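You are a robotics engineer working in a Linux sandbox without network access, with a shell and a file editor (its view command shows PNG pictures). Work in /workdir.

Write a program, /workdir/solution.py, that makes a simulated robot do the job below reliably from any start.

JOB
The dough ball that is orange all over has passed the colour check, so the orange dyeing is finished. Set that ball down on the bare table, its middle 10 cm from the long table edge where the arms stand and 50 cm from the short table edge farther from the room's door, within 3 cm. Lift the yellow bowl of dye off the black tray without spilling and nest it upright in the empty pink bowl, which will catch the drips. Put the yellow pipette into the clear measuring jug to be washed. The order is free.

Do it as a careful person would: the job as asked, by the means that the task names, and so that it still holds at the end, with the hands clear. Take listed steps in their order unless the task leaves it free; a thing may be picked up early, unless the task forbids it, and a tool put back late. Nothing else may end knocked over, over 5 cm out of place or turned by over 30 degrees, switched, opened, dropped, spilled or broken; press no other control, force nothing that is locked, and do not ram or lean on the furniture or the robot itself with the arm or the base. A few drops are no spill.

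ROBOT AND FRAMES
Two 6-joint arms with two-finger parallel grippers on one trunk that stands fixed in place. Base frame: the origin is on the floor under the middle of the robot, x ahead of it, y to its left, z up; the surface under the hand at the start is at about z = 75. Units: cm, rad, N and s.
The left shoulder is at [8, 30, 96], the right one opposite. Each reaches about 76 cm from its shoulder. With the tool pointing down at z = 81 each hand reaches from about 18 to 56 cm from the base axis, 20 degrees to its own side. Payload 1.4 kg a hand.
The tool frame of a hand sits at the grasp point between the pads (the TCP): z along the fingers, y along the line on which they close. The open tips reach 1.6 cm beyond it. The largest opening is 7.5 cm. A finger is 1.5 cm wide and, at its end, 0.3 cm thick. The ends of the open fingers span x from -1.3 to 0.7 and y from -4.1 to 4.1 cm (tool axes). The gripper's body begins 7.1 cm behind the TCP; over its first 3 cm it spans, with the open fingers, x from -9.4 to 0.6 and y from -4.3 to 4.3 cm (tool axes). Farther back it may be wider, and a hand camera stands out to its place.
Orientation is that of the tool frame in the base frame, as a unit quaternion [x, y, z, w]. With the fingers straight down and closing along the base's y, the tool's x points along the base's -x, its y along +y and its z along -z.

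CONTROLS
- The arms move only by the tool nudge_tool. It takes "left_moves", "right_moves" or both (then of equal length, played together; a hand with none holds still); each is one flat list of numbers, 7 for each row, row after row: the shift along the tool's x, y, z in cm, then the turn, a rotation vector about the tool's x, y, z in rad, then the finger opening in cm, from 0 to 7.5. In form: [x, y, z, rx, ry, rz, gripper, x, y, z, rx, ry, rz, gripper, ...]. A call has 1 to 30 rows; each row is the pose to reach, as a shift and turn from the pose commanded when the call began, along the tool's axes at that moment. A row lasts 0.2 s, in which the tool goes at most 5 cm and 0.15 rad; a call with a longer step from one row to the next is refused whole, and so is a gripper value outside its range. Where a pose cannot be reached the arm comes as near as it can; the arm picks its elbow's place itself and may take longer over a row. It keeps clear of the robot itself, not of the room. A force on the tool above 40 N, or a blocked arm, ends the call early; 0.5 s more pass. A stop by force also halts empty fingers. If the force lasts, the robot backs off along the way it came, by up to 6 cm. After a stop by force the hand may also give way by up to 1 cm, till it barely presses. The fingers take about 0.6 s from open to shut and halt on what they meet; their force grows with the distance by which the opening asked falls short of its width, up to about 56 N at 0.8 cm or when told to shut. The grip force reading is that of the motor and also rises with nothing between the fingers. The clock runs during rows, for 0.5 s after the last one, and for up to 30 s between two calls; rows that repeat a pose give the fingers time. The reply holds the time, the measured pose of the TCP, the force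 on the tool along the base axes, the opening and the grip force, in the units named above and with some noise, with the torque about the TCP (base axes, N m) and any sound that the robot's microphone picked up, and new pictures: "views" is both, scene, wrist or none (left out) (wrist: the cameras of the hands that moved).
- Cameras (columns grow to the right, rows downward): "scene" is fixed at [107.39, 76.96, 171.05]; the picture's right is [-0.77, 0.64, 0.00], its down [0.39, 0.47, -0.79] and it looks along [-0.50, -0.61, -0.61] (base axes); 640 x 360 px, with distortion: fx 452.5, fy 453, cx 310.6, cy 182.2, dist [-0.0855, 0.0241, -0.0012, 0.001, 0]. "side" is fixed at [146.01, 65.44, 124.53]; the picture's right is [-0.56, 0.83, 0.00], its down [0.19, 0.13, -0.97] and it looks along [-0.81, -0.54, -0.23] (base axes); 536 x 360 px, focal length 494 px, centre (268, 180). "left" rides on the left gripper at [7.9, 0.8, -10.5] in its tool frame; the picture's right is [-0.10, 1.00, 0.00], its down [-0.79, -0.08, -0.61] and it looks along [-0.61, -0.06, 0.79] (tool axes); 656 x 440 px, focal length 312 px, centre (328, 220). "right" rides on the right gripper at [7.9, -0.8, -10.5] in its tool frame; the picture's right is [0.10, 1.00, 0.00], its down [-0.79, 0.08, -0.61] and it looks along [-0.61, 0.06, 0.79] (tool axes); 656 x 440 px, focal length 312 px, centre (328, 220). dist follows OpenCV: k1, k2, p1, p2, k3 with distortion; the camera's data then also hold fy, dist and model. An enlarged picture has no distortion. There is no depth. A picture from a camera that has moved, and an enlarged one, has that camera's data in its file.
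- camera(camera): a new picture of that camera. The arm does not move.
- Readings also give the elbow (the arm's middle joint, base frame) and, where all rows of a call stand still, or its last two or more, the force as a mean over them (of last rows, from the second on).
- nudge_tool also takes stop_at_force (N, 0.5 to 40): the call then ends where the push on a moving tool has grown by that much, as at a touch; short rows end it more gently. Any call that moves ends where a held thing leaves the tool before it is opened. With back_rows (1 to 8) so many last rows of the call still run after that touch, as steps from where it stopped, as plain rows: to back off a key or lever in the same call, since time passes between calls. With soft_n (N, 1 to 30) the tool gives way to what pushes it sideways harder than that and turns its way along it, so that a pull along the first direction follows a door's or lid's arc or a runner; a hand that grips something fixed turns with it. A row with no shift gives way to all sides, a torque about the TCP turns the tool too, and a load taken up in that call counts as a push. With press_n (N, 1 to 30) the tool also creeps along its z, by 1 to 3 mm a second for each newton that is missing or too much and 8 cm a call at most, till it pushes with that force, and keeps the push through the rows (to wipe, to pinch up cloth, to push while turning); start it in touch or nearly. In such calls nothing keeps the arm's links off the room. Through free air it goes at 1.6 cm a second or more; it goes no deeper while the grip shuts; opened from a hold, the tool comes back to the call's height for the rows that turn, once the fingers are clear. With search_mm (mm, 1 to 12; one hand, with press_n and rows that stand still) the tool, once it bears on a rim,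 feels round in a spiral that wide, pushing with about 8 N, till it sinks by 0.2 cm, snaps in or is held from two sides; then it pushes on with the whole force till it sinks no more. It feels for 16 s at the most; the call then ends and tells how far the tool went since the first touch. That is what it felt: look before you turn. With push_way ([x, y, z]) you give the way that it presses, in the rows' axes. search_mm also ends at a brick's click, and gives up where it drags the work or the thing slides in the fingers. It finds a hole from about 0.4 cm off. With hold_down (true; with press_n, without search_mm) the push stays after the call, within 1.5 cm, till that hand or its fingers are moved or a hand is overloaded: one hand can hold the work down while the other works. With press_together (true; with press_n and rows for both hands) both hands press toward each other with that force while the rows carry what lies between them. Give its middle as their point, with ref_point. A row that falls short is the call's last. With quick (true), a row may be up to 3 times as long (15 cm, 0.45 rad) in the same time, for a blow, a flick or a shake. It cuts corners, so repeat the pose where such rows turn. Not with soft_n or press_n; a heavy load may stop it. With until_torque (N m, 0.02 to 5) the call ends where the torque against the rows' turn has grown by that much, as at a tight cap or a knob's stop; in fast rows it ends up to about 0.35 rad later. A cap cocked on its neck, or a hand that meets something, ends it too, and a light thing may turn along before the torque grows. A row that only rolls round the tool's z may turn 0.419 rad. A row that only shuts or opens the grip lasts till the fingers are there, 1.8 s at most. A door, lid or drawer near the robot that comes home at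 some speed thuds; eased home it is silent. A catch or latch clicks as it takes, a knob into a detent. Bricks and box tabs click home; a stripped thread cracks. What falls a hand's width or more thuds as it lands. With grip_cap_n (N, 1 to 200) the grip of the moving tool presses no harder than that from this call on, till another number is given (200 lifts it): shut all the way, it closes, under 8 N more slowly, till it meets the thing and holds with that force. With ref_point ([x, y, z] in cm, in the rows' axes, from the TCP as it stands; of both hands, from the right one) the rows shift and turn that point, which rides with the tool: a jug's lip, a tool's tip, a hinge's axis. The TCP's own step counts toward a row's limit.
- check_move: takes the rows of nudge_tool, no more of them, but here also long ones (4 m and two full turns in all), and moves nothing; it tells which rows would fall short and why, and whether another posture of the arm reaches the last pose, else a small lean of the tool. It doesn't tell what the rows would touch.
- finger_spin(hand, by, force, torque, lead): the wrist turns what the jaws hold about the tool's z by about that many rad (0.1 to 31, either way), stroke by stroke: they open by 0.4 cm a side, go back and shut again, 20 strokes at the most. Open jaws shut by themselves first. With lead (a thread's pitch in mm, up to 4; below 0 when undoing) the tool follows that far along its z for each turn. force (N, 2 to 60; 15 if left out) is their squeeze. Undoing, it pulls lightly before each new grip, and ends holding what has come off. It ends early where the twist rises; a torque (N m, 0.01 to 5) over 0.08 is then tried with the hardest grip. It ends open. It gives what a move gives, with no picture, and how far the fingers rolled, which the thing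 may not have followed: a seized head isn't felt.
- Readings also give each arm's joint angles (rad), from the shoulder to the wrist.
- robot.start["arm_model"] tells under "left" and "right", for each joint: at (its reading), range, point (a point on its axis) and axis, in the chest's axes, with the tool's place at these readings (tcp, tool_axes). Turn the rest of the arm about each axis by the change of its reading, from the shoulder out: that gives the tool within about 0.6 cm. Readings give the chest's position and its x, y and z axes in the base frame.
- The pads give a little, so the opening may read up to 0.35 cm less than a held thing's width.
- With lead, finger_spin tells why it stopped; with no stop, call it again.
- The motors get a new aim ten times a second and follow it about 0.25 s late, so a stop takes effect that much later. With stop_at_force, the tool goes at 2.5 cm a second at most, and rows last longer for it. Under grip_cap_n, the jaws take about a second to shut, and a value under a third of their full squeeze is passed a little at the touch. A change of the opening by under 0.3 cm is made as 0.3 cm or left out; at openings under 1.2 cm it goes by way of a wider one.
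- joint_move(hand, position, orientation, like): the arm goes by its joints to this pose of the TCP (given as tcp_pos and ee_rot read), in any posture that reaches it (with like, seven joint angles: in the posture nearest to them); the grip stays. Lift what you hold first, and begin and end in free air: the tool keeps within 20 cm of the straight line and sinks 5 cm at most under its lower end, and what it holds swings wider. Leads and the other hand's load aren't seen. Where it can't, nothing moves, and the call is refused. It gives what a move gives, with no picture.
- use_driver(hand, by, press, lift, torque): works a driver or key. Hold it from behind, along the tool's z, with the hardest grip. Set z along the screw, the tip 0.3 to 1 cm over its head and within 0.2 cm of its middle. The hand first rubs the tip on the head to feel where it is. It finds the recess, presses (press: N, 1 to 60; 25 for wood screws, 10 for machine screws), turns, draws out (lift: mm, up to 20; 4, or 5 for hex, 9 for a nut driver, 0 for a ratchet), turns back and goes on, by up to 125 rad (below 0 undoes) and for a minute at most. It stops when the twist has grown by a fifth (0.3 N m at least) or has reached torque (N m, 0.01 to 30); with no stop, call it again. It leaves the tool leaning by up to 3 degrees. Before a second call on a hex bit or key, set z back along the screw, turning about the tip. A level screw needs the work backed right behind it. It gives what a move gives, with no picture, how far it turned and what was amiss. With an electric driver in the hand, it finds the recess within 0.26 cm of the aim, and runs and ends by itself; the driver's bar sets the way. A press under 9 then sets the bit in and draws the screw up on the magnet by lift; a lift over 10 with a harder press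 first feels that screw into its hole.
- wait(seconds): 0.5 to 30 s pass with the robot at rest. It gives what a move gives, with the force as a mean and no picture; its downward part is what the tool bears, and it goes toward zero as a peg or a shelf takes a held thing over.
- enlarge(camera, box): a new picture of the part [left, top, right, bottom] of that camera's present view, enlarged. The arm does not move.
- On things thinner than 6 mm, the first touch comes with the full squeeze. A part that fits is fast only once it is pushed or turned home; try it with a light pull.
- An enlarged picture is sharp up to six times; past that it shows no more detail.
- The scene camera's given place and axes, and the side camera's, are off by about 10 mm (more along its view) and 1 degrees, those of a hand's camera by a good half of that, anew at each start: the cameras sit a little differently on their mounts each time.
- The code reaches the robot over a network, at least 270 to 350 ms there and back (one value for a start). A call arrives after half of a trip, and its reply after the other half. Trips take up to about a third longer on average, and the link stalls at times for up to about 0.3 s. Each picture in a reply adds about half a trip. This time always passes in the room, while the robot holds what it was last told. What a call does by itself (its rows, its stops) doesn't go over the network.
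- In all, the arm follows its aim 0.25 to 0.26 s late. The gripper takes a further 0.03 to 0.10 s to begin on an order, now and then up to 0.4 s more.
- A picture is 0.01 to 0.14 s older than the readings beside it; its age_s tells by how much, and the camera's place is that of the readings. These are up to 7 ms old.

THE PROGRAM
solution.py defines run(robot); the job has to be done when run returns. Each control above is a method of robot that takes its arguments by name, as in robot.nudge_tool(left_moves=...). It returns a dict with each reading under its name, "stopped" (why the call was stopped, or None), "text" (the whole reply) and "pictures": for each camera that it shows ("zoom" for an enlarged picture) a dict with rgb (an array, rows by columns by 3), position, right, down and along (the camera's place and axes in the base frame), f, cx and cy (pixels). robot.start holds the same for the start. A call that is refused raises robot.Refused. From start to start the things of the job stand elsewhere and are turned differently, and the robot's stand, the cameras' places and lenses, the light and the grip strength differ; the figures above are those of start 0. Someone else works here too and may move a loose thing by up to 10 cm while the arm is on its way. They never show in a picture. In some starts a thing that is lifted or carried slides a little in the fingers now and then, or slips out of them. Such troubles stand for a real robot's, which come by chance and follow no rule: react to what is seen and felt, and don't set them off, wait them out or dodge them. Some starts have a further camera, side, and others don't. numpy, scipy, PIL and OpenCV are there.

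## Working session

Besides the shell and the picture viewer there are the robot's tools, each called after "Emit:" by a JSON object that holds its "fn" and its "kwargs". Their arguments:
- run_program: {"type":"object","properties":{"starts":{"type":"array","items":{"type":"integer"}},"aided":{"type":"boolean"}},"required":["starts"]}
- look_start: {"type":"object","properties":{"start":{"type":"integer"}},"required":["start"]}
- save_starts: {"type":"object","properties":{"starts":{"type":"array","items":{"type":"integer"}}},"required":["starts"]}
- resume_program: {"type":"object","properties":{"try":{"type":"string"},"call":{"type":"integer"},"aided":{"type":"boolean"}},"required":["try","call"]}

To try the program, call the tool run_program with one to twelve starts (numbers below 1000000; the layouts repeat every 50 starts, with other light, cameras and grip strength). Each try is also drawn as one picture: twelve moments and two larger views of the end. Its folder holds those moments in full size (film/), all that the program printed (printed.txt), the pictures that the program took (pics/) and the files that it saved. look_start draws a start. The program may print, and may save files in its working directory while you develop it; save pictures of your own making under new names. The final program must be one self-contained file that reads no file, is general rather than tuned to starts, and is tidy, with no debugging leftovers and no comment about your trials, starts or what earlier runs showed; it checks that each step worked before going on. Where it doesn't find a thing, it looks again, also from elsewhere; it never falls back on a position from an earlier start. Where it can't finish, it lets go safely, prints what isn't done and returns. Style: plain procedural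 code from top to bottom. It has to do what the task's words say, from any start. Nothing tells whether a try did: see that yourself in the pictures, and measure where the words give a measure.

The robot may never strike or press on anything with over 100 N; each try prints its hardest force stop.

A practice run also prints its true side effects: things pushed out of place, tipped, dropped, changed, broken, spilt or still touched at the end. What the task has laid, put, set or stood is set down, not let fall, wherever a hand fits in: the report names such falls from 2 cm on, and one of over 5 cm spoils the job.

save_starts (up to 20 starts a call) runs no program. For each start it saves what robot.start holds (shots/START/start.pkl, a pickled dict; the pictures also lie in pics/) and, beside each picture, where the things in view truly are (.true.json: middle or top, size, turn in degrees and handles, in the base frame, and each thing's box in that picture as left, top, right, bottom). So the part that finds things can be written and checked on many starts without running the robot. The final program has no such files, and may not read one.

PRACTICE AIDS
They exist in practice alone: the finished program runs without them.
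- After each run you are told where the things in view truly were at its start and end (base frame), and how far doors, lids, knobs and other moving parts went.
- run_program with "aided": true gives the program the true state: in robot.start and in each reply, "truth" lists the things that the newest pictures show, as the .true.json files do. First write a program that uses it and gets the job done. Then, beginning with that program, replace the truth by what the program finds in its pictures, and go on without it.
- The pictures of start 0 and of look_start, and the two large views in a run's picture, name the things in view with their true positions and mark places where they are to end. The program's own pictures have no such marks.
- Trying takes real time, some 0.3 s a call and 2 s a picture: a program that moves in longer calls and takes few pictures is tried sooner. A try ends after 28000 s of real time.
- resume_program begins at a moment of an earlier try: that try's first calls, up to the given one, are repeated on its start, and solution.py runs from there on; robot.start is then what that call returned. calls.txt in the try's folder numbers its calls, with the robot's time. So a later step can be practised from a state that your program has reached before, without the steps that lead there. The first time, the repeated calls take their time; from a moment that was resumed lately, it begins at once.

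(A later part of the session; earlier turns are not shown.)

```bash
cd /workdir && cat src/50_job.py
```

```text
# ---------------------------------------------------------------- taking and setting down

GRIP_FORCE = {"ball": 4.5, "pipette": 10.0, "yellow": 200.0}
RELEASE_OPENING = {"ball": WIDE, "pipette": 2.4, "yellow": BOWL_OPENING}
EASING_SHUT = (2.6, 2.2, 1.8, 1.4, 1.0)
LIGHT_GRIP = 4.0
BOWL_MARGIN = 3.0
MOST_DIP, MOST_LEAN, RISE_PER_DIP, PIVOT_HEIGHT = 18, 5.5, 0.09, 3.8


def close_in(w, name, plan):
    """Come down on a thing, looking twice more; the grasp as last seen, or None if things have been moved."""
    arm, tcp, frame = plan.arm, plan.tcp, plan.frame
    make_way(w, arm)
    for step, distance in enumerate([FAR_LOOK, NEAR_LOOK[name], FAR_LOOK]):
        arm.opening = plan.opening if step else WIDE
        travel(arm, tcp + distance * way_back(frame), frame, obstacles(w), 6.0 if step else 14.0)
        shows, thing = see(w, arm, name), w.things[name]
        turned = wrapped(thing.heading - plan.thing.heading)
        tcp, frame = thing.middle + turn(UP, turned) @ (plan.tcp - plan.thing.middle), turn(UP, turned) @ plan.frame
        if (not shows and distance == FAR_LOOK or apart(thing.middle, plan.thing.middle) > 2.5 or abs(turned) > 12
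                or room(arm, tcp[None], frame[None], plan.opening, obstacles(w, name, "pink"))[0] < 0.1):
            break
        if shows and step:
            return tcp, frame
    arm.failed.append((plan.tcp, plan.frame))
    rise(arm, 5.0)
    return None


def shut_on(arm, name, force):
    """Shut the fingers on a thing, on the full bowl in small steps, and tell whether they have it."""
    for opening in EASING_SHUT if name == "yellow" else ():
        set_fingers(arm, opening, 1, grip_cap_n=LIGHT_GRIP)
    set_fingers(arm, 0.0, 8, grip_cap_n=force)
    return GRIP_WIDTH[name][0] < finger_gap(arm) < GRIP_WIDTH[name][1]


def grip(w, name, arm, tcp, frame):
    """Take hold of a thing at this grasp, or else back off; tell which."""
    if not shut_on(arm, name, GRIP_FORCE[name]):
        arm.failed.append((tcp, frame))
        back_off(arm, name)
        return False
    arm.held = in_hand(name, w.things.pop(name), tcp, frame, tool_pose(arm))
    return True


def in_hand(name, thing, tcp, frame, put_back):
    """A held thing, in tool axes, with the pose at which it would stand in its old place again."""
    return SimpleNamespace(name=name, middle=(thing.middle - tcp) @ frame, axis=level(thing.heading) @ frame,
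                           up=thing.up @ frame, outline=(outline_of(name, thing) - tcp) @ frame, put_back=put_back)


def back_off(arm, name):
    """Open the fingers and draw them clear of a thing."""
    set_fingers(arm, RELEASE_OPENING[name], 5)
    tcp, frame = tool_pose(arm)
    move(arm, tcp + 3.0 * way_back(frame), frame, 3.0)
    rise(arm, 5.0)


def note_let_go(w, arm):
    """The hand no longer holds its thing, which should now lie right below it."""
    (tcp, frame), held, arm.held = tool_pose(arm), arm.held, None
    w.things[held.name] = new_thing(at_height(tcp + frame @ held.middle, RESTING_HEIGHT[held.name]),
                                    bearing(frame @ held.axis))


def set_down(w, arm, tcp, frame, speed=7.0):
    """Carry the held thing to where it touches down with the tool at this pose, and let go of it."""
    name = arm.held.name
    travel(arm, tcp + 3.0 * UP, frame, obstacles(w), speed)
    settle(arm, tcp + 1.2 * UP, frame, 4.0)
    move(arm, tcp - 0.4 * UP, frame, 2.0, touching=True)
    relax(arm)
    note_let_go(w, arm)
    back_off(arm, name)


def free_hands(w):
    """Put back whatever is still held, and lift the hands clear."""
    for arm in w.arms:
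        if arm.held and not holds(arm):
            w.bowl_dropped |= arm.held.name == "yellow"
            note_let_go(w, arm)
        if arm.held:
            make_way(w, arm)
            set_down(w, arm, *arm.held.put_back, 5.0)
        elif tool_pose(arm)[0][2] < TABLE_Z + 18:
            arm.sag = np.zeros(6)
            set_fingers(arm, min(finger_gap(arm) + 2.0, WIDE))
            rise(arm, HOVER)


# ---------------------------------------------------------------- the pipette

def take_pipette(w, plan):
    grasp = close_in(w, "pipette", plan)
    if grasp is None:
        return False
    arm, (tcp, frame) = plan.arm, grasp
    settle(arm, tcp + 1.2 * UP, frame)
    move(arm, tcp - 0.6 * UP, frame, 2.0, touching=True)
    relax(arm)
    if not grip(w, "pipette", arm, tcp, frame):
        return False
    rise(arm, 4.0)
    return True


def stand_in_jug(w, arm):
    """Lower the held pipette into the jug, once a second look has shown that the jug is still there."""
    end, jug = arm.held.middle + PIPETTE_LENGTH / 2 * arm.held.axis, None
    for _ in range(3):
        make_way(w, arm)
        face(w, arm, w.things["jug"].middle, NEAR)
        if not see(w, arm, "jug") and not watch(w, arm, "jug"):
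            break
        seen_twice = jug and apart(w.things["jug"].middle, jug.middle) < 1.0
        jug, way = w.things["jug"], plan_insertion(w, arm, end, arm.held.axis)
        if way is None:
            break
        travel(arm, *way.above, obstacles(w), 10.0)
        settle(arm, *way.above)
        if not seen_twice and watch(w, arm, "jug") and apart(w.things["jug"].middle, jug.middle) > 1.5:
            continue
        w.things["jug"] = jug
        move(arm, *way.inside, 5.0, touching=True)
        arm.held = None
        set_fingers(arm, RELEASE_OPENING["pipette"], 5)
        move(arm, *way.above, 6.0)
        return
    free_hands(w)
    look_for(w, "jug")


def handle_pipette(w):
    """Stand the pipette in the jug, or first lay it where the arm nearer to the jug can take it the right way."""
    if not ("jug" in w.things or look_for(w, "jug")) or not look_for(w, "pipette"):
        return w.things.pop("pipette", None) is not None
    washer = by_nearness(w, w.things["jug"].middle)[0]
    plan = plan_washing(w, washer)
    if plan:
        if take_pipette(w, plan):
            stand_in_jug(w, washer)
        return True
    plan = plan_relaying(w, washer)
    if plan and take_pipette(w, plan):
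        frame = turn(UP, plan.turn) @ plan.frame
        set_down(w, plan.arm, plan.place - frame @ plan.arm.held.middle, frame, 9.0)
    return plan is not None


def pipette_done(w):
    """Whether the pipette shows in the jug from two sides, or from one and nowhere else."""
    if "pipette" in w.things or "jug" not in w.things:
        return False
    sides = []
    for arm in by_nearness(w, w.things["jug"].middle)[::-1]:
        make_way(w, arm)
        face(w, arm, w.things["jug"].middle, NEAR)
        view = look(arm)
        see(w, arm, "jug", view)
        sides.append(in_jug(view, w.things["jug"]))
    return all(sides) or any(sides) and not look_for(w, "pipette")


# ---------------------------------------------------------------- the ball

def handle_ball(w):
    """Set the ball down at its place, or first where the other arm can reach it."""
    plan = "ball" in w.things and plan_ball(w)
    grasp = plan and close_in(w, "ball", plan)
    if grasp:
        arm, frame = plan.arm, turn(UP, plan.turn) @ plan.frame
        settle(arm, *grasp, 4.0)
        w.ball_set_down = False
        if grip(w, "ball", arm, *tool_pose(arm)):
            rise(arm, 3.0, 4.0)
            set_down(w, arm, plan.place - frame @ arm.held.middle, frame)
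            w.ball_set_down = True
    return bool(plan)


def ball_done(w):
    return look_for(w, "ball") and w.ball_set_down and apart(w.things["ball"].middle, w.target) < 1.3


# ---------------------------------------------------------------- the bowl

def lift_bowl(arm):
    """Take up the full bowl's weight, which bends the arm down and in, and lift it straight up."""
    tcp, frame = tool_pose(arm)
    outward = level(heading_to(arm.hand, tcp))
    arm.sag += np.concatenate([0.7 * outward + 1.2 * UP, np.radians(2.2) * np.cross(outward, UP)])
    move(arm, tcp + 3.0 * UP, frame, 3.0)


def look_at_held_bowl(arm):
    """Note how the bowl hangs in the fingers, and give the view."""
    view, held = look(arm), arm.held
    bowl = track(view, "yellow", view.hidden, view.tcp + view.frame @ held.middle, (0.6, 0.8, 6.0))
    if bowl and bowl.cover > 0.4:
        slide = (bowl.middle - view.tcp) @ view.frame - held.middle
        tcp, frame = held.put_back
        arm.held = in_hand("yellow", bowl, view.tcp, view.frame, (tcp - frame @ slide, frame))
    return view


def fingertips(arm):
    return hand_outline(arm.hand, finger_gap(arm))[:6]


def pinch_depth(arm):
    """How far the fingers reach below the held bowl's rim."""
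    return BOWL_HEIGHT - dot(fingertips(arm) - arm.held.middle, arm.held.up).min()


def over_pink(w, arm, frame, height):
    """The pose at which the held bowl's foot is this high over the middle of the pink bowl."""
    return at_height(w.things["pink"].middle, height) - frame @ arm.held.middle, frame


def let_bowl_in(w, arm, upright):
    """Dip the bowl's far side till it rests in the pink one with the fingers clear of that, and let go."""
    for dip in range(MOST_DIP + 1):
        tcp, frame = over_pink(w, arm, dipped(upright, dip), NESTED_RISE + RISE_PER_DIP * dip)
        tcp -= PIVOT_HEIGHT * (frame @ arm.held.up) * FLAT
        if (tcp + fingertips(arm) @ frame.T)[:, 2].min() > TABLE_Z + BOWL_HEIGHT + 0.3:
            break
    move(arm, tcp, frame, 2.0, touching=True)
    unloading = -0.6 * arm.sag
    move(arm, tcp - 0.3 * UP + unloading[:3], Rotation.from_rotvec(unloading[3:]).as_matrix() @ frame, 1.5, touching=True)
    arm.held, arm.sag = None, np.zeros(6)
    w.things["yellow"] = new_thing(at_height(w.things["pink"].middle, NESTED_RISE))
    set_fingers(arm, 0.0, 4, grip_cap_n=LIGHT_GRIP)
    back_off(arm, "yellow")


def nest_bowl(w, arm):
    """Line the held bowl up over the pink one by sight, and lower it in."""
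    for _ in range(5):
        frame = plan_nesting(w, arm)
        if frame is None:
            break
        above = over_pink(w, arm, frame, BOWL_HEIGHT + BOWL_MARGIN)
        travel(arm, *above, obstacles(w), 6.0, BOWL_MARGIN)
        settle(arm, *above, 3.0)
        if not see(w, arm, "pink", look_at_held_bowl(arm)) and not watch(w, arm, "pink"):
            break
        frame = levelled(arm)
        if apart(tool_pose(arm)[0], over_pink(w, arm, frame, 0.0)[0]) > 0.7 or angle_between(tool_pose(arm)[1], frame) > 4:
            continue
        entered = over_pink(w, arm, frame, BOWL_HEIGHT - 1.2)
        move(arm, *entered, 3.0, touching=True)
        if tool_pose(arm)[0][2] > entered[0][2] + 0.8:
            rise(arm, 3.0, 3.0)
            continue
        let_bowl_in(w, arm, frame)
        return
    free_hands(w)


def leans(bowl):
    return bowl.up[2] < np.cos(np.radians(MOST_LEAN))


def note_nested(w, bowl):
    w.things.update(yellow=bowl, pink=new_thing(at_height(bowl.middle + PIVOT_HEIGHT * bowl.up, 0.0)))


def bowl_in_pink(w):
    """Whether the yellow bowl stands or leans at the pink one's place, raised on it, with pink showing below."""
    yellow, pink = w.things.get("yellow"), w.things.get("pink")
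    if not (yellow and pink) or apart(yellow.middle, pink.middle) > BOWL_RIM:
        return False
    for arm in by_nearness(w, pink.middle):
        make_way(w, arm)
        face(w, arm, yellow.middle, NEAR)
        view = look(arm)
        bowl = track(view, "yellow", view.hidden, at_height(yellow.middle, NESTED_RISE), (2.0, 0.7, 10.0))
        if bowl and in_pink(view, bowl):
            note_nested(w, bowl)
            return True
    return False


def straighten_bowl(w):
    """Take the leaning bowl lightly by the high side of its rim, and bring that down till it is all but upright."""
    plan = best_of(plan_straightening(w, arm) for arm in w.arms)
    if plan is None:
        return False
    arm, i, leaning = plan.arm, plan.index, straightening_grasps(w, plan.arm)[0]
    make_way(w, arm)
    arm.opening = BOWL_OPENING
    travel(arm, leaning.tcp[i] + 4.0 * way_back(leaning.frame[i]), leaning.frame[i], obstacles(w), 8.0)
    view, before = look(arm), w.things["yellow"]
    bowl = track(view, "yellow", view.hidden, before.middle, (1.0, 0.5, 10.0))
    if bowl and leans(bowl) and apart(bowl.middle, before.middle) < 1.5:
        note_nested(w, bowl)
        leaning, upright = straightening_grasps(w, arm)
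        settle(arm, leaning.tcp[i], leaning.frame[i], 3.0)
        if shut_on(arm, "yellow", LIGHT_GRIP):
            move(arm, upright.tcp[i] + 0.3 * UP, upright.frame[i], 1.2, touching=True)
        back_off(arm, "yellow")
    return True


def handle_bowl(w):
    if bowl_in_pink(w):
        return not leans(w.things["yellow"]) or straighten_bowl(w)
    plan = look_for(w, "pink") and look_for(w, "yellow") and plan_bowl(w)
    grasp = plan and close_in(w, "yellow", plan)
    if grasp:
        arm, (tcp, frame) = plan.arm, grasp
        settle(arm, tcp, frame, 3.0)
        if np.linalg.norm(tool_pose(arm)[0] - tcp) > 0.5:
            back_off(arm, "yellow")
        elif grip(w, "yellow", arm, tcp, dipped(frame, np.degrees(np.arcsin(abs(frame[2, 1]))) - BOWL_SLOPE)):
            lift_bowl(arm)
            look_at_held_bowl(arm)
            if pinch_depth(arm) > SAFE_PINCH:
                nest_bowl(w, arm)
            else:
                free_hands(w)
    return bool(plan)


def bowl_done(w):
    return bowl_in_pink(w) and not leans(w.things["yellow"])


# ---------------------------------------------------------------- the job

STEPS = [("the pipette is not in the jug", handle_pipette, pipette_done),
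         ("the orange ball is not at its place", handle_ball, ball_done),
         ("the yellow bowl is not nested in the pink one", handle_bowl, bowl_done)]
ATTEMPTS = 6


def guarded(w, action, after_stop):
    """What the action tells; if a move is cut short, get the hands free and tell after_stop."""
    for retry in range(4):
        try:
            if not retry:
                return action(w)
            free_hands(w)
            break
        except (Stopped, w.robot.Refused) as reason:
            print("A move was cut short:", reason)
    return after_stop


def carry_out(w, handle, done):
    """Repeat a step until a look shows that it is done, or there is no way left to do it."""
    for _ in range(ATTEMPTS):
        if guarded(w, done, False):
            return True
        if not guarded(w, handle, True):
            break
    return guarded(w, done, False)


def park_both(w):
    for arm in w.arms:
        park(arm, obstacles(w))


def run(robot):
    w = SimpleNamespace(robot=robot, arms=[new_arm(robot, hand) for hand in SIDE], things={},
                        table=None, clutter=None, ball_set_down=False, bowl_dropped=False)
    if not any(guarded(w, survey, False) for _ in range(2)):
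        print("Nothing is done: the table's edges were not found.")
        return
    for _, handle, done in STEPS:
        carry_out(w, handle, done)
    left_over = [words for words, handle, done in STEPS if not carry_out(w, handle, done)]
    guarded(w, park_both, None)
    print("Not done: " + "; ".join(left_over) + "." if left_over else "All three steps are done.")
    if w.bowl_dropped:
        print("The yellow bowl slipped out of the fingers on the way, so dye may be spilled.")
```

```bash
cd /workdir && cat src/10_kin.py src/40_plan.py src/45_look.py
```

```text
# ---------------------------------------------------------------- the arms

SIDE = {"left": 1.0, "right": -1.0}
UPPER_ARM, FOREARM, WRIST_LINK = 26.4, 25.22, 7.38
HAND_LENGTH, HAND_OFFSET = 16.66, 4.33
SHOULDER_AHEAD, SHOULDER_Z = 2.0, 96.0
SHORTEST_STRETCH, EASY_STRETCH, LONGEST_STRETCH = 17.0, 50.3, 51.2
FINGER_POINTS = 48


def arm_base(hand):
    return np.array([6.0, 30.0 * SIDE[hand], 0.0])


def heading_to(hand, point):
    return bearing(point - arm_base(hand))


def joints_of(hand, tcp, frame):
    """The six joint angles for these tool poses, and how far the arm has to stretch."""
    fingers = frame[..., 2]
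    wrist = tcp - HAND_LENGTH * fingers - HAND_OFFSET * frame[..., 0] - arm_base(hand)
    swing = np.arctan2(wrist[..., 1], wrist[..., 0])
    ahead, aside = level(np.degrees(swing)), level(np.degrees(swing) + 90)
    link = np.arctan2(dot(fingers, ahead), -fingers[..., 2])
    out = dot(wrist, ahead) - SHOULDER_AHEAD - WRIST_LINK * np.sin(link)
    high = wrist[..., 2] - SHOULDER_Z + WRIST_LINK * np.cos(link)
    stretch, rise = np.hypot(out, high), np.arctan2(high, out)
    s = np.clip(stretch, 5.0, UPPER_ARM + FOREARM - 0.01)
    upper = rise + np.arccos((s * s + UPPER_ARM ** 2 - FOREARM ** 2) / (2 * s * UPPER_ARM))
    fore = rise - np.arccos((s * s + FOREARM ** 2 - UPPER_ARM ** 2) / (2 * s * FOREARM))
    back = -np.cos(link)[..., None] * ahead - np.sin(link)[..., None] * UP
    yaw = np.arcsin(np.clip(dot(fingers, aside), -1, 1))
    roll = np.arctan2(dot(np.cross(back, frame[..., 0]), fingers), dot(back, frame[..., 0]))
    return np.degrees(np.stack([swing, upper, fore - upper, link - fore, yaw, roll], axis=-1)), stretch


def pose_of(hand, joints):
    """The tool pose at these joint angles."""
    upper, fore, link = np.radians(np.cumsum(joints[1:4]))
    frame = tool_frame(joints[0], np.degrees(link)) @ turn([-1, 0, 0], joints[4]) @ turn(UP, joints[5])
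    out = SHOULDER_AHEAD + UPPER_ARM * np.cos(upper) + FOREARM * np.cos(fore) + WRIST_LINK * np.sin(link)
    high = SHOULDER_Z + UPPER_ARM * np.sin(upper) + FOREARM * np.sin(fore) - WRIST_LINK * np.cos(link)
    wrist = arm_base(hand) + out * level(joints[0]) + high * UP
    return wrist + HAND_LENGTH * frame[:, 2] + HAND_OFFSET * frame[:, 0], frame


def reach_margin(arm, tcp, frame):
    """How far these poses are from the arm's limits, in about cm; below zero is out of reach."""
    joints, stretch = joints_of(arm.hand, tcp - arm.shift, frame)
    swing, _, _, pitch, yaw, roll = np.moveaxis(joints - arm.error, -1, 0)
    angles = np.min([75 - abs(swing), 86 - abs(pitch - 76), 80 - abs(yaw), 116 - abs(roll)], axis=0)
    return np.min([LONGEST_STRETCH - stretch, stretch - SHORTEST_STRETCH, angles / 3], axis=0)


def hand_outline(hand, opening):
    """Points on the fingers, then on the gripper's body and the camera, in tool axes."""
    points = []
    for z, thick, back in [(1.6, 0.3, -1.0), (0.6, 0.4, -1.3), (-0.4, 0.55, -1.6), (-1.4, 0.8, -2.1),
                           (-2.4, 1.15, -2.7), (-3.4, 1.5, -3.5), (-4.4, 1.85, -4.6), (-5.4, 2.15, -6.2)]:
        for side in (-1, 1):
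            points += [(0.7, side * opening / 2, z), (0.7, side * (opening / 2 + thick), z),
                       (back, side * (opening / 2 + 0.6 * thick), z)]
    half = max(4.6, opening / 2 + 2.5)
    for z in np.linspace(-6.5, -10.0, 4):
        points += [(x, y, z) for x in np.linspace(-9.4, 0.6, 6) for y in (-half, half)]
        points += [(x, y, z) for x in (-9.4, 0.6) for y in np.linspace(-half, half, 7)[1:-1]]
    for z in (-13.0, -17.0):
        points += [(-HAND_OFFSET + 3.2 * np.cos(a), 3.2 * np.sin(a), z) for a in np.arange(6) * np.pi / 3]
    y = 0.9 * SIDE[hand]
    points += [(x, y, -11.7) for x in (1.0, 3.0, 5.0, 7.0)]
    points += [(9.1 + dx, y + dy, -12.1 + dz) for dy in (-1.2, 1.2)
               for dx, dz in [(1.7, 0.2), (-1.7, -0.2), (-0.2, 1.7), (0.2, -1.7)]]
    return np.array(points)


def placed(points, tcp, frame):
    """Points given in tool axes, in the base frame for each of many poses."""
    return tcp[:, None] + np.einsum("nij,mj->nmi", frame, points)


def hand_points(hand, tcp, frame, opening):
    """The hand's outline and the wrist motor in the base frame, for many poses."""
    joints = joints_of(hand, tcp, frame)[0]
    wrist = tcp - HAND_LENGTH * frame[..., 2] - HAND_OFFSET * frame[..., 0]
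    motor = np.array([(x, y, z) for x in (-6.5, -10.0) for y, z in [(0, 3.4), (2.9, 1.7), (-2.9, 1.7)]])
    return np.hstack([placed(hand_outline(hand, opening), tcp, frame),
                      placed(motor, wrist, tool_frame(joints[:, 0], joints[:, 1:4].sum(axis=1)))])


def gap_to(things, points):
    """The least distance from each set of points to the things, up to 4 cm."""
    return np.minimum(things.query(points, distance_upper_bound=4.0)[0].min(axis=-1), 4.0)


def room(arm, tcp, frame, opening, things):
    """The least distance from the hand to the things, and from all but its fingers to the table."""
    points = hand_points(arm.hand, tcp, frame, opening)
    return np.minimum(gap_to(things, points), points[:, FINGER_POINTS:, 2].min(axis=1) - TABLE_Z - 0.5)


def ease_of(arm, poses, opening, things):
    """For many candidates, each a series of poses: the worst of reach margin and room."""
    ease = 1.5 * np.min([reach_margin(arm, tcp, frame) for tcp, frame in poses], axis=0)
    for tcp, frame in poses:
        alive = ease > 0
        if alive.any():
            ease[alive] = np.minimum(ease[alive], room(arm, tcp[alive], frame[alive], opening, things))
    return ease


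# ---------------------------------------------------------------- planning

LEAST_EASE, ENOUGH_EASE = 0.6, 2.0
HOVER, FAR_LOOK = 7.0, 9.0
NEAR_LOOK = {"ball": 4.2, "pipette": 4.2, "yellow": 5.6}
PIPETTE_OPENING, BOWL_OPENING = 3.0, 3.0
DEEP_PINCH, SAFE_PINCH, RIM_PINCH = 3.5, 2.5, 1.0


def obstacles(w, *left_out):
    """All that stands on the table, but for the named things."""
    return cKDTree(np.vstack([w.clutter] + [outline_of(name, thing) for name, thing in w.things.items()
                                            if name not in left_out]))


def table_spots(w, step):
    """A grid over the part of the table that lies before the robot."""
    inward, along = combinations(np.arange(4.0, 24.0, step), np.arange(-36.0, 36.0, step))
    return w.table.corner + inward[:, None] * w.table.inward + (along - dot(w.table.corner, w.table.along))[:, None] * w.table.along


def options(**columns):
    return SimpleNamespace(**columns)


def ball_grasps(arm, middle):
    swerve, tilt = combinations(np.arange(-60, 61, 10), np.arange(10, 51, 5))
    frame = tool_frame(heading_to(arm.hand, middle) + swerve, tilt)
    return options(tcp=middle - frame @ [-0.3, 0.0, 0.3], frame=frame, opening=WIDE,
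                   cost=0.012 * tilt + 0.003 * abs(swerve))


def bowl_grasps(arm, middle, depth, up=UP):
    """Pinches of the near rim, this deep, the fingers along the wall and the middle of their pads square on it."""
    swerve, extra, lean, roll = combinations(np.arange(-90, 91, 15), [0, 4, 8, 12], np.arange(-40, 41, 10), [-90, 90])
    heading = heading_to(arm.hand, middle) + swerve
    frame = tool_frame(heading, BOWL_SLOPE + extra, roll) @ turn([0, 1, 0], lean)
    pads = BOWL_HEIGHT * UP - (BOWL_RIM - 0.2) * level(heading) + depth / 2 * tool_frame(heading, BOWL_SLOPE)[..., 2]
    tcp = pads - frame @ [-0.3, 0.0, 1.6 - depth / 2]
    return options(tcp=middle + tcp @ righting(up), frame=righting(up).T @ frame, opening=BOWL_OPENING,
                   cost=0.05 * extra + 0.012 * abs(lean) + 0.001 * abs(swerve))


def straightening_grasps(w, arm):
    """Pinches of the very rim of the bowl that leans in the pink one, and the same once it stands upright."""
    bowl = w.things["yellow"]
    return (bowl_grasps(arm, bowl.middle, RIM_PINCH, bowl.up),
            bowl_grasps(arm, at_height(w.things["pink"].middle, NESTED_RISE), RIM_PINCH))


def dipped(frame, angle):
    """The tool's axes, tipped so that the far side of the bowl in its pinch goes down by this angle."""
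    return turn(unit(np.cross(UP, frame[2, 1] * frame[:, 1])), angle) @ frame


def levelled(arm):
    """The tool's axes, nearest to its present ones, with which the held bowl is upright."""
    frame = tool_pose(arm)[1]
    return righting(frame @ arm.held.up) @ frame


def stem_poses(hand, point, heading, tilt, lean):
    """Fingertips on the table astride the stem, tilted along it toward the heading and leaning across it."""
    frame = turn(UP, heading) @ turn([1, 0, 0], lean) @ tool_frame(180, -tilt)
    tips = placed(hand_outline(hand, 0.8)[:6], np.zeros((len(frame), 3)), frame)
    return at_height(point - frame @ [-0.4, 0.0, 1.2], -tips[..., 2].min(axis=1)), frame


def carrying_grasps(arm, pipette):
    """Grasps of the pipette's stem near its balance point."""
    flip, tilt, lean = combinations([0, 180], np.arange(-50, 31, 5), [-10, -5, 0, 5, 10])
    tcp, frame = stem_poses(arm.hand, pipette.middle, pipette.heading + flip, tilt, lean)
    return options(tcp=tcp, frame=frame, opening=PIPETTE_OPENING, cost=(tilt / 45) ** 2 + 0.05 * abs(lean))


def hanging_grasps(arm, middle, heading, tilt, lean):
    """Grasps near the pipette's thin end, from which the bulb hangs down once the hand is tilted."""
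    tcp, frame = stem_poses(arm.hand, middle - 3.6 * level(heading), heading, tilt, lean)
    return options(tcp=tcp, frame=frame, opening=PIPETTE_OPENING, cost=0.04 * (35 - tilt) + 0.05 * abs(lean))


def way_back(frame):
    """The direction in which the hand comes to a thing and leaves it."""
    return unit(UP - frame[..., 2])


def grasp_ease(arm, grasps, things):
    """The ease of each grasp and of the ways to and from it; a grasp like a failed one counts less."""
    poses = [(grasps.tcp + way, grasps.frame) for way in (0.0, HOVER / 2 * UP, HOVER * UP, FAR_LOOK * way_back(grasps.frame))]
    ease = np.minimum(ease_of(arm, poses, grasps.opening, things), ENOUGH_EASE)
    for tcp, frame in arm.failed:
        ease -= 0.4 * ((apart(grasps.tcp, tcp) < 2.0) & (angle_between(frame, grasps.frame) < 12))
    return ease


def plan_transfer(w, arm, name, grasps, places, things):
    """The best pair of a grasp and a place for this arm, or None if no pair will do."""
    thing, spin = w.things[name], turn(UP, places.turn)
    take, plan = grasp_ease(arm, grasps, things), None
    for i in np.argsort(grasps.cost - take):
        if take[i] < LEAST_EASE or plan and take[i] - grasps.cost[i] - places.cost.min() < plan.score + 0.1:
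            continue
        puts = options(tcp=places.middle + spin @ (grasps.tcp[i] - thing.middle), frame=spin @ grasps.frame[i],
                       opening=grasps.opening)
        ease = np.minimum(grasp_ease(arm, puts, things), take[i])
        score = ease - grasps.cost[i] - places.cost
        j = np.argmax(np.where(ease < LEAST_EASE, -np.inf, score))
        if ease[j] >= LEAST_EASE and (plan is None or score[j] > plan.score):
            plan = SimpleNamespace(arm=arm, thing=thing, tcp=grasps.tcp[i], frame=grasps.frame[i], score=score[j],
                                   opening=grasps.opening, place=places.middle[j], turn=places.turn[j])
    return plan


def round_places(middles, cost=0.0):
    """Places for a round thing, which may be set down turned any way."""
    middles = np.atleast_2d(middles)
    index, angle = combinations(np.arange(len(middles)), np.arange(-90, 91, 15))
    index = index.astype(int)
    return options(middle=middles[index], turn=angle, cost=np.resize(cost, len(middles))[index] + 0.002 * abs(angle))


def plan_ball(w):
    """Straight to the ball's place if an arm reaches both with ease, else to a free spot nearer to that place."""
    ball, things = w.things["ball"], obstacles(w, "ball")
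    goal = at_height(w.target, 0.93 * BALL_RADIUS)
    spots = at_height(table_spots(w, 3.0), 0.93 * BALL_RADIUS)
    spots = spots[(gap_to(things, at_height(spots, 1.0)[:, None]) > 3.9) & (inside_edge(w, spots) > 6)]
    spots = spots[apart(spots, goal) < apart(ball.middle, goal) - 8]
    cost = np.maximum(0.04 * np.max([apart(spots, arm_base(hand)) for hand in SIDE], axis=0) - 1.0, 1.0)
    best = np.argsort(cost)[:12]
    places = round_places(np.vstack([goal, spots[best]]), np.append(0.0, cost[best]))
    return best_of(plan_transfer(w, arm, "ball", ball_grasps(arm, ball.middle), places, things) for arm in w.arms)


def plan_bowl(w):
    places = round_places(w.things["pink"].middle + NESTED_RISE * UP)
    things = obstacles(w, "yellow", "pink")
    return best_of(plan_transfer(w, arm, "yellow", bowl_grasps(arm, w.things["yellow"].middle, DEEP_PINCH), places, things)
                   for arm in w.arms)


def plan_straightening(w, arm):
    """Which of the straightening grasps suits this arm best, on the high side of the rim; or None."""
    leaning, upright = straightening_grasps(w, arm)
    ease = np.minimum(*(grasp_ease(arm, grasps, obstacles(w, "yellow", "pink")) for grasps in (leaning, upright)))
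    drop = (leaning.tcp - upright.tcp)[:, 2]
    score = np.where(ease < LEAST_EASE, -np.inf, ease - leaning.cost + 3.0 * drop)
    return SimpleNamespace(arm=arm, index=np.argmax(score), score=score.max()) if ease.max() >= LEAST_EASE else None


def plan_nesting(w, arm):
    """The turn of the hand, as near as may be to its present one, with which the held bowl goes into the pink one."""
    angle = np.arange(-120, 121, 5.0)
    frame = turn(UP, angle) @ levelled(arm)
    tcp = at_height(w.things["pink"].middle, NESTED_RISE) - frame @ arm.held.middle
    ease = grasp_ease(arm, options(tcp=tcp, frame=frame, opening=BOWL_OPENING), obstacles(w, "pink"))
    return frame[np.argmax(ease - 0.004 * abs(angle))] if ease.max() > 0.3 else None


def plan_insertion(w, arm, end, axis):
    """How to stand a held pipette in the jug, given its lower end and its axis in tool axes."""
    jug, things = w.things["jug"].middle, obstacles(w, "pipette")
    swerve, tilt, ahead, short = combinations(np.arange(-20, 21, 10), np.arange(25, 76, 5), np.arange(-4, 3.1), [0, 0.7, 1.4, 2.5])
    heading = heading_to(arm.hand, jug) + swerve
    frame = tool_frame(heading, tilt)
    low = at_height(jug + ahead[:, None] * level(heading), 0.6 + short)
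    tcp = low - frame @ end
    ease = ease_of(arm, [(tcp, frame)], 2.4, things)
    wall = np.minimum(JUG_RIM - apart(low - PIPETTE_LENGTH * frame @ axis, jug), JUG_FOOT - abs(ahead)) - 0.6
    ease = np.minimum(ease, wall)
    score = np.minimum(ease, 1.8) - 0.3 * short - 0.002 * abs(swerve) + 0.5 * (frame @ axis)[:, 2]
    for i in np.argsort(-score)[:60]:
        frames = tool_frame(heading[i], tilt[i] + np.arange(0, 46, 5))
        above = at_height(jug + min(ahead[i], 0) / 2 * level(heading[i]), JUG_HEIGHT + 2.5) - frames @ end
        for k in np.flatnonzero((reach_margin(arm, above, frames) > 0.5) & (ease[i] > LEAST_EASE)):
            way = [np.array(part) for part in zip(*path(arm, (above[k], frames[k]), (tcp[i], frame[i]), 12.0))]
            if room(arm, *way, 2.4, things).min() > ease[i] - 0.3 and reach_margin(arm, *way).min() > 0:
                return SimpleNamespace(above=(above[k], frames[k]), inside=(tcp[i], frame[i]), score=score[i])
    return None


def plan_washing(w, arm):
    """A grasp of the pipette with which this arm can stand it in the jug."""
    pipette = w.things["pipette"]
    tilt, lean = combinations([25, 30, 35], [-10, -5, 0, 5, 10])
    grasps = hanging_grasps(arm, pipette.middle, np.full(len(tilt), pipette.heading), tilt, lean)
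    ease = grasp_ease(arm, grasps, obstacles(w, "pipette"))
    i = np.argmax(np.where(ease < 1.0, -np.inf, ease - grasps.cost))
    axis = level(pipette.heading)
    end = (pipette.middle + PIPETTE_LENGTH / 2 * axis - grasps.tcp[i]) @ grasps.frame[i]
    if ease[i] < 1.0 or plan_insertion(w, arm, end, axis @ grasps.frame[i]) is None:
        return None
    return SimpleNamespace(arm=arm, thing=pipette, tcp=grasps.tcp[i], frame=grasps.frame[i],
                           opening=grasps.opening, end=end, axis=axis @ grasps.frame[i])


def plan_relaying(w, washer):
    """How to lay the pipette where the washing arm can take it the right way."""
    pipette, things = w.things["pipette"], obstacles(w, "pipette")
    spots = table_spots(w, 2.0)
    index, heading = combinations(np.arange(len(spots)), np.arange(0, 360, 10))
    middle = at_height(spots[index.astype(int)], pipette.middle[2] - TABLE_Z)
    body = middle[:, None] + np.linspace(-0.5, 0.5, 9)[:, None] * PIPETTE_LENGTH * level(heading)[:, None]
    free = np.minimum(gap_to(things, body) - 1.0, inside_edge(w, body).min(axis=1))
    middle, heading, free = middle[free > 1.2], heading[free > 1.2], free[free > 1.2]
    ease = grasp_ease(washer, hanging_grasps(washer, middle, heading, np.full(len(heading), 25.0), 0 * heading), things)
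    cost = 0.02 * apart(middle, pipette.middle) - 0.5 * np.minimum(free, 3.0) - ease
    good = [i for i in np.argsort(cost) if ease[i] > 1.5][:150]
    if not good:
        return None
    places = options(middle=middle[good], turn=wrapped(heading[good] - pipette.heading), cost=cost[good])
    return best_of(plan_transfer(w, arm, "pipette", carrying_grasps(arm, pipette), places, things) for arm in w.arms)


# ---------------------------------------------------------------- looking around

NAMES = ("jug", "yellow", "pink", "ball", "pipette")
VANTAGES = {"left": [(10, 27, 25, 8), (-30, 32, 27, 10), (-22, 44, 25, 15), (5, 42, 25, 15)],
            "right": [(0, 27, 27, 8), (35, 32, 27, 10), (25, 44, 25, 15), (-5, 42, 25, 15),
                      (-45, 42, 25, 15), (-35, 28, 25, 10)]}
NEAR, AFAR = 14.0, 34.0


def survey(w):
    """Look over the table with both hands, calibrate on it, and note all that is on it; tell whether its edges show."""
    views = []
    for arm in w.arms:
        rise(arm, 9.0, 10.0)
    for swerve in (0, -10):
        for arm in w.arms:
            for heading, *rest in VANTAGES[arm.hand]:
                move(arm, *lookout(arm.hand, heading + swerve, *rest), 14.0)
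                views.append(look(arm))
            move(arm, *resting_pose(arm), 14.0)
            own = [view for view in views if view.arm is arm]
            calibrate_mount(arm, own)
            calibrate_colours(arm, own)
        views = [developed(view) for view in views]
        for reach in (10.0, 1.5):
            calibrate_joints(w.arms, views, reach)
        w.table = find_table(views)
        for name in NAMES:
            thing = find_jug(views) if name == "jug" else best_of([find(w, view, name) for view in views])
            if thing:
                w.things[name] = thing
        if w.table and len(w.things) == len(NAMES):
            break
    if w.table:
        w.target = w.table.corner + FROM_LONG_EDGE * w.table.inward + FROM_SHORT_EDGE * w.table.along
        w.clutter = find_clutter(w, views)
    return w.table is not None


def see(w, arm, name, view=None):
    """Note where the named thing shows, and whatever else has been moved; tell whether that thing shows."""
    view = view or look(arm)
    for holder in w.arms:
        if holder.held:
            tcp, frame = tool_pose(holder)
            view.hidden |= grown(filled(view, project(view, tcp + holder.held.outline @ frame.T)), 8)
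    shows = False
    for other in NAMES:
        thing = find(w, view, other) if other == name or other in w.things else None
        if thing and (other == name or thing.score > 0.6 and 2.5 < apart(thing.middle, w.things[other].middle) < 13):
            w.things[other] = thing
            shows |= other == name
    return shows


def by_nearness(w, point):
    return sorted(w.arms, key=lambda arm: apart(point, arm_base(arm.hand)))


def other_arm(w, arm):
    return next(other for other in w.arms if other is not arm)


def make_way(w, arm):
    """Get the other arm out of this one's way."""
    park(other_arm(w, arm), obstacles(w))


def face(w, arm, point, standoff):
    """Bring a hand's camera to bear on a point, the hand about this far short of it."""
    distance = apart(point, arm_base(arm.hand))
    out = np.clip(distance - standoff, 24.0, 48.0)
    extra = np.clip(distance - out - NEAR, 0.0, 25.0)
    pose = lookout(arm.hand, heading_to(arm.hand, point), out, 21 + 0.25 * extra, 12 + 0.6 * extra)
    if not arm.held:
        arm.opening = WIDE
    travel(arm, *pose, obstacles(w), 10.0 if arm.held else 14.0)


def watch(w, busy, name):
    """Look at a thing with the arm that is not busy with it, from a safe distance."""
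    arm = other_arm(w, busy)
    face(w, arm, w.things[name].middle, AFAR)
    return see(w, arm, name)


def look_for(w, name):
    """Look for a thing where it last was, with either hand, and then all over the table."""
    for arm in by_nearness(w, w.things[name].middle) if name in w.things else []:
        make_way(w, arm)
        face(w, arm, w.things[name].middle, NEAR)
        if see(w, arm, name):
            return True
    for arm in w.arms:
        make_way(w, arm)
        arm.opening = WIDE
        for vantage in VANTAGES[arm.hand]:
            travel(arm, *lookout(arm.hand, *vantage), obstacles(w))
            if see(w, arm, name):
                return True
    return False
```

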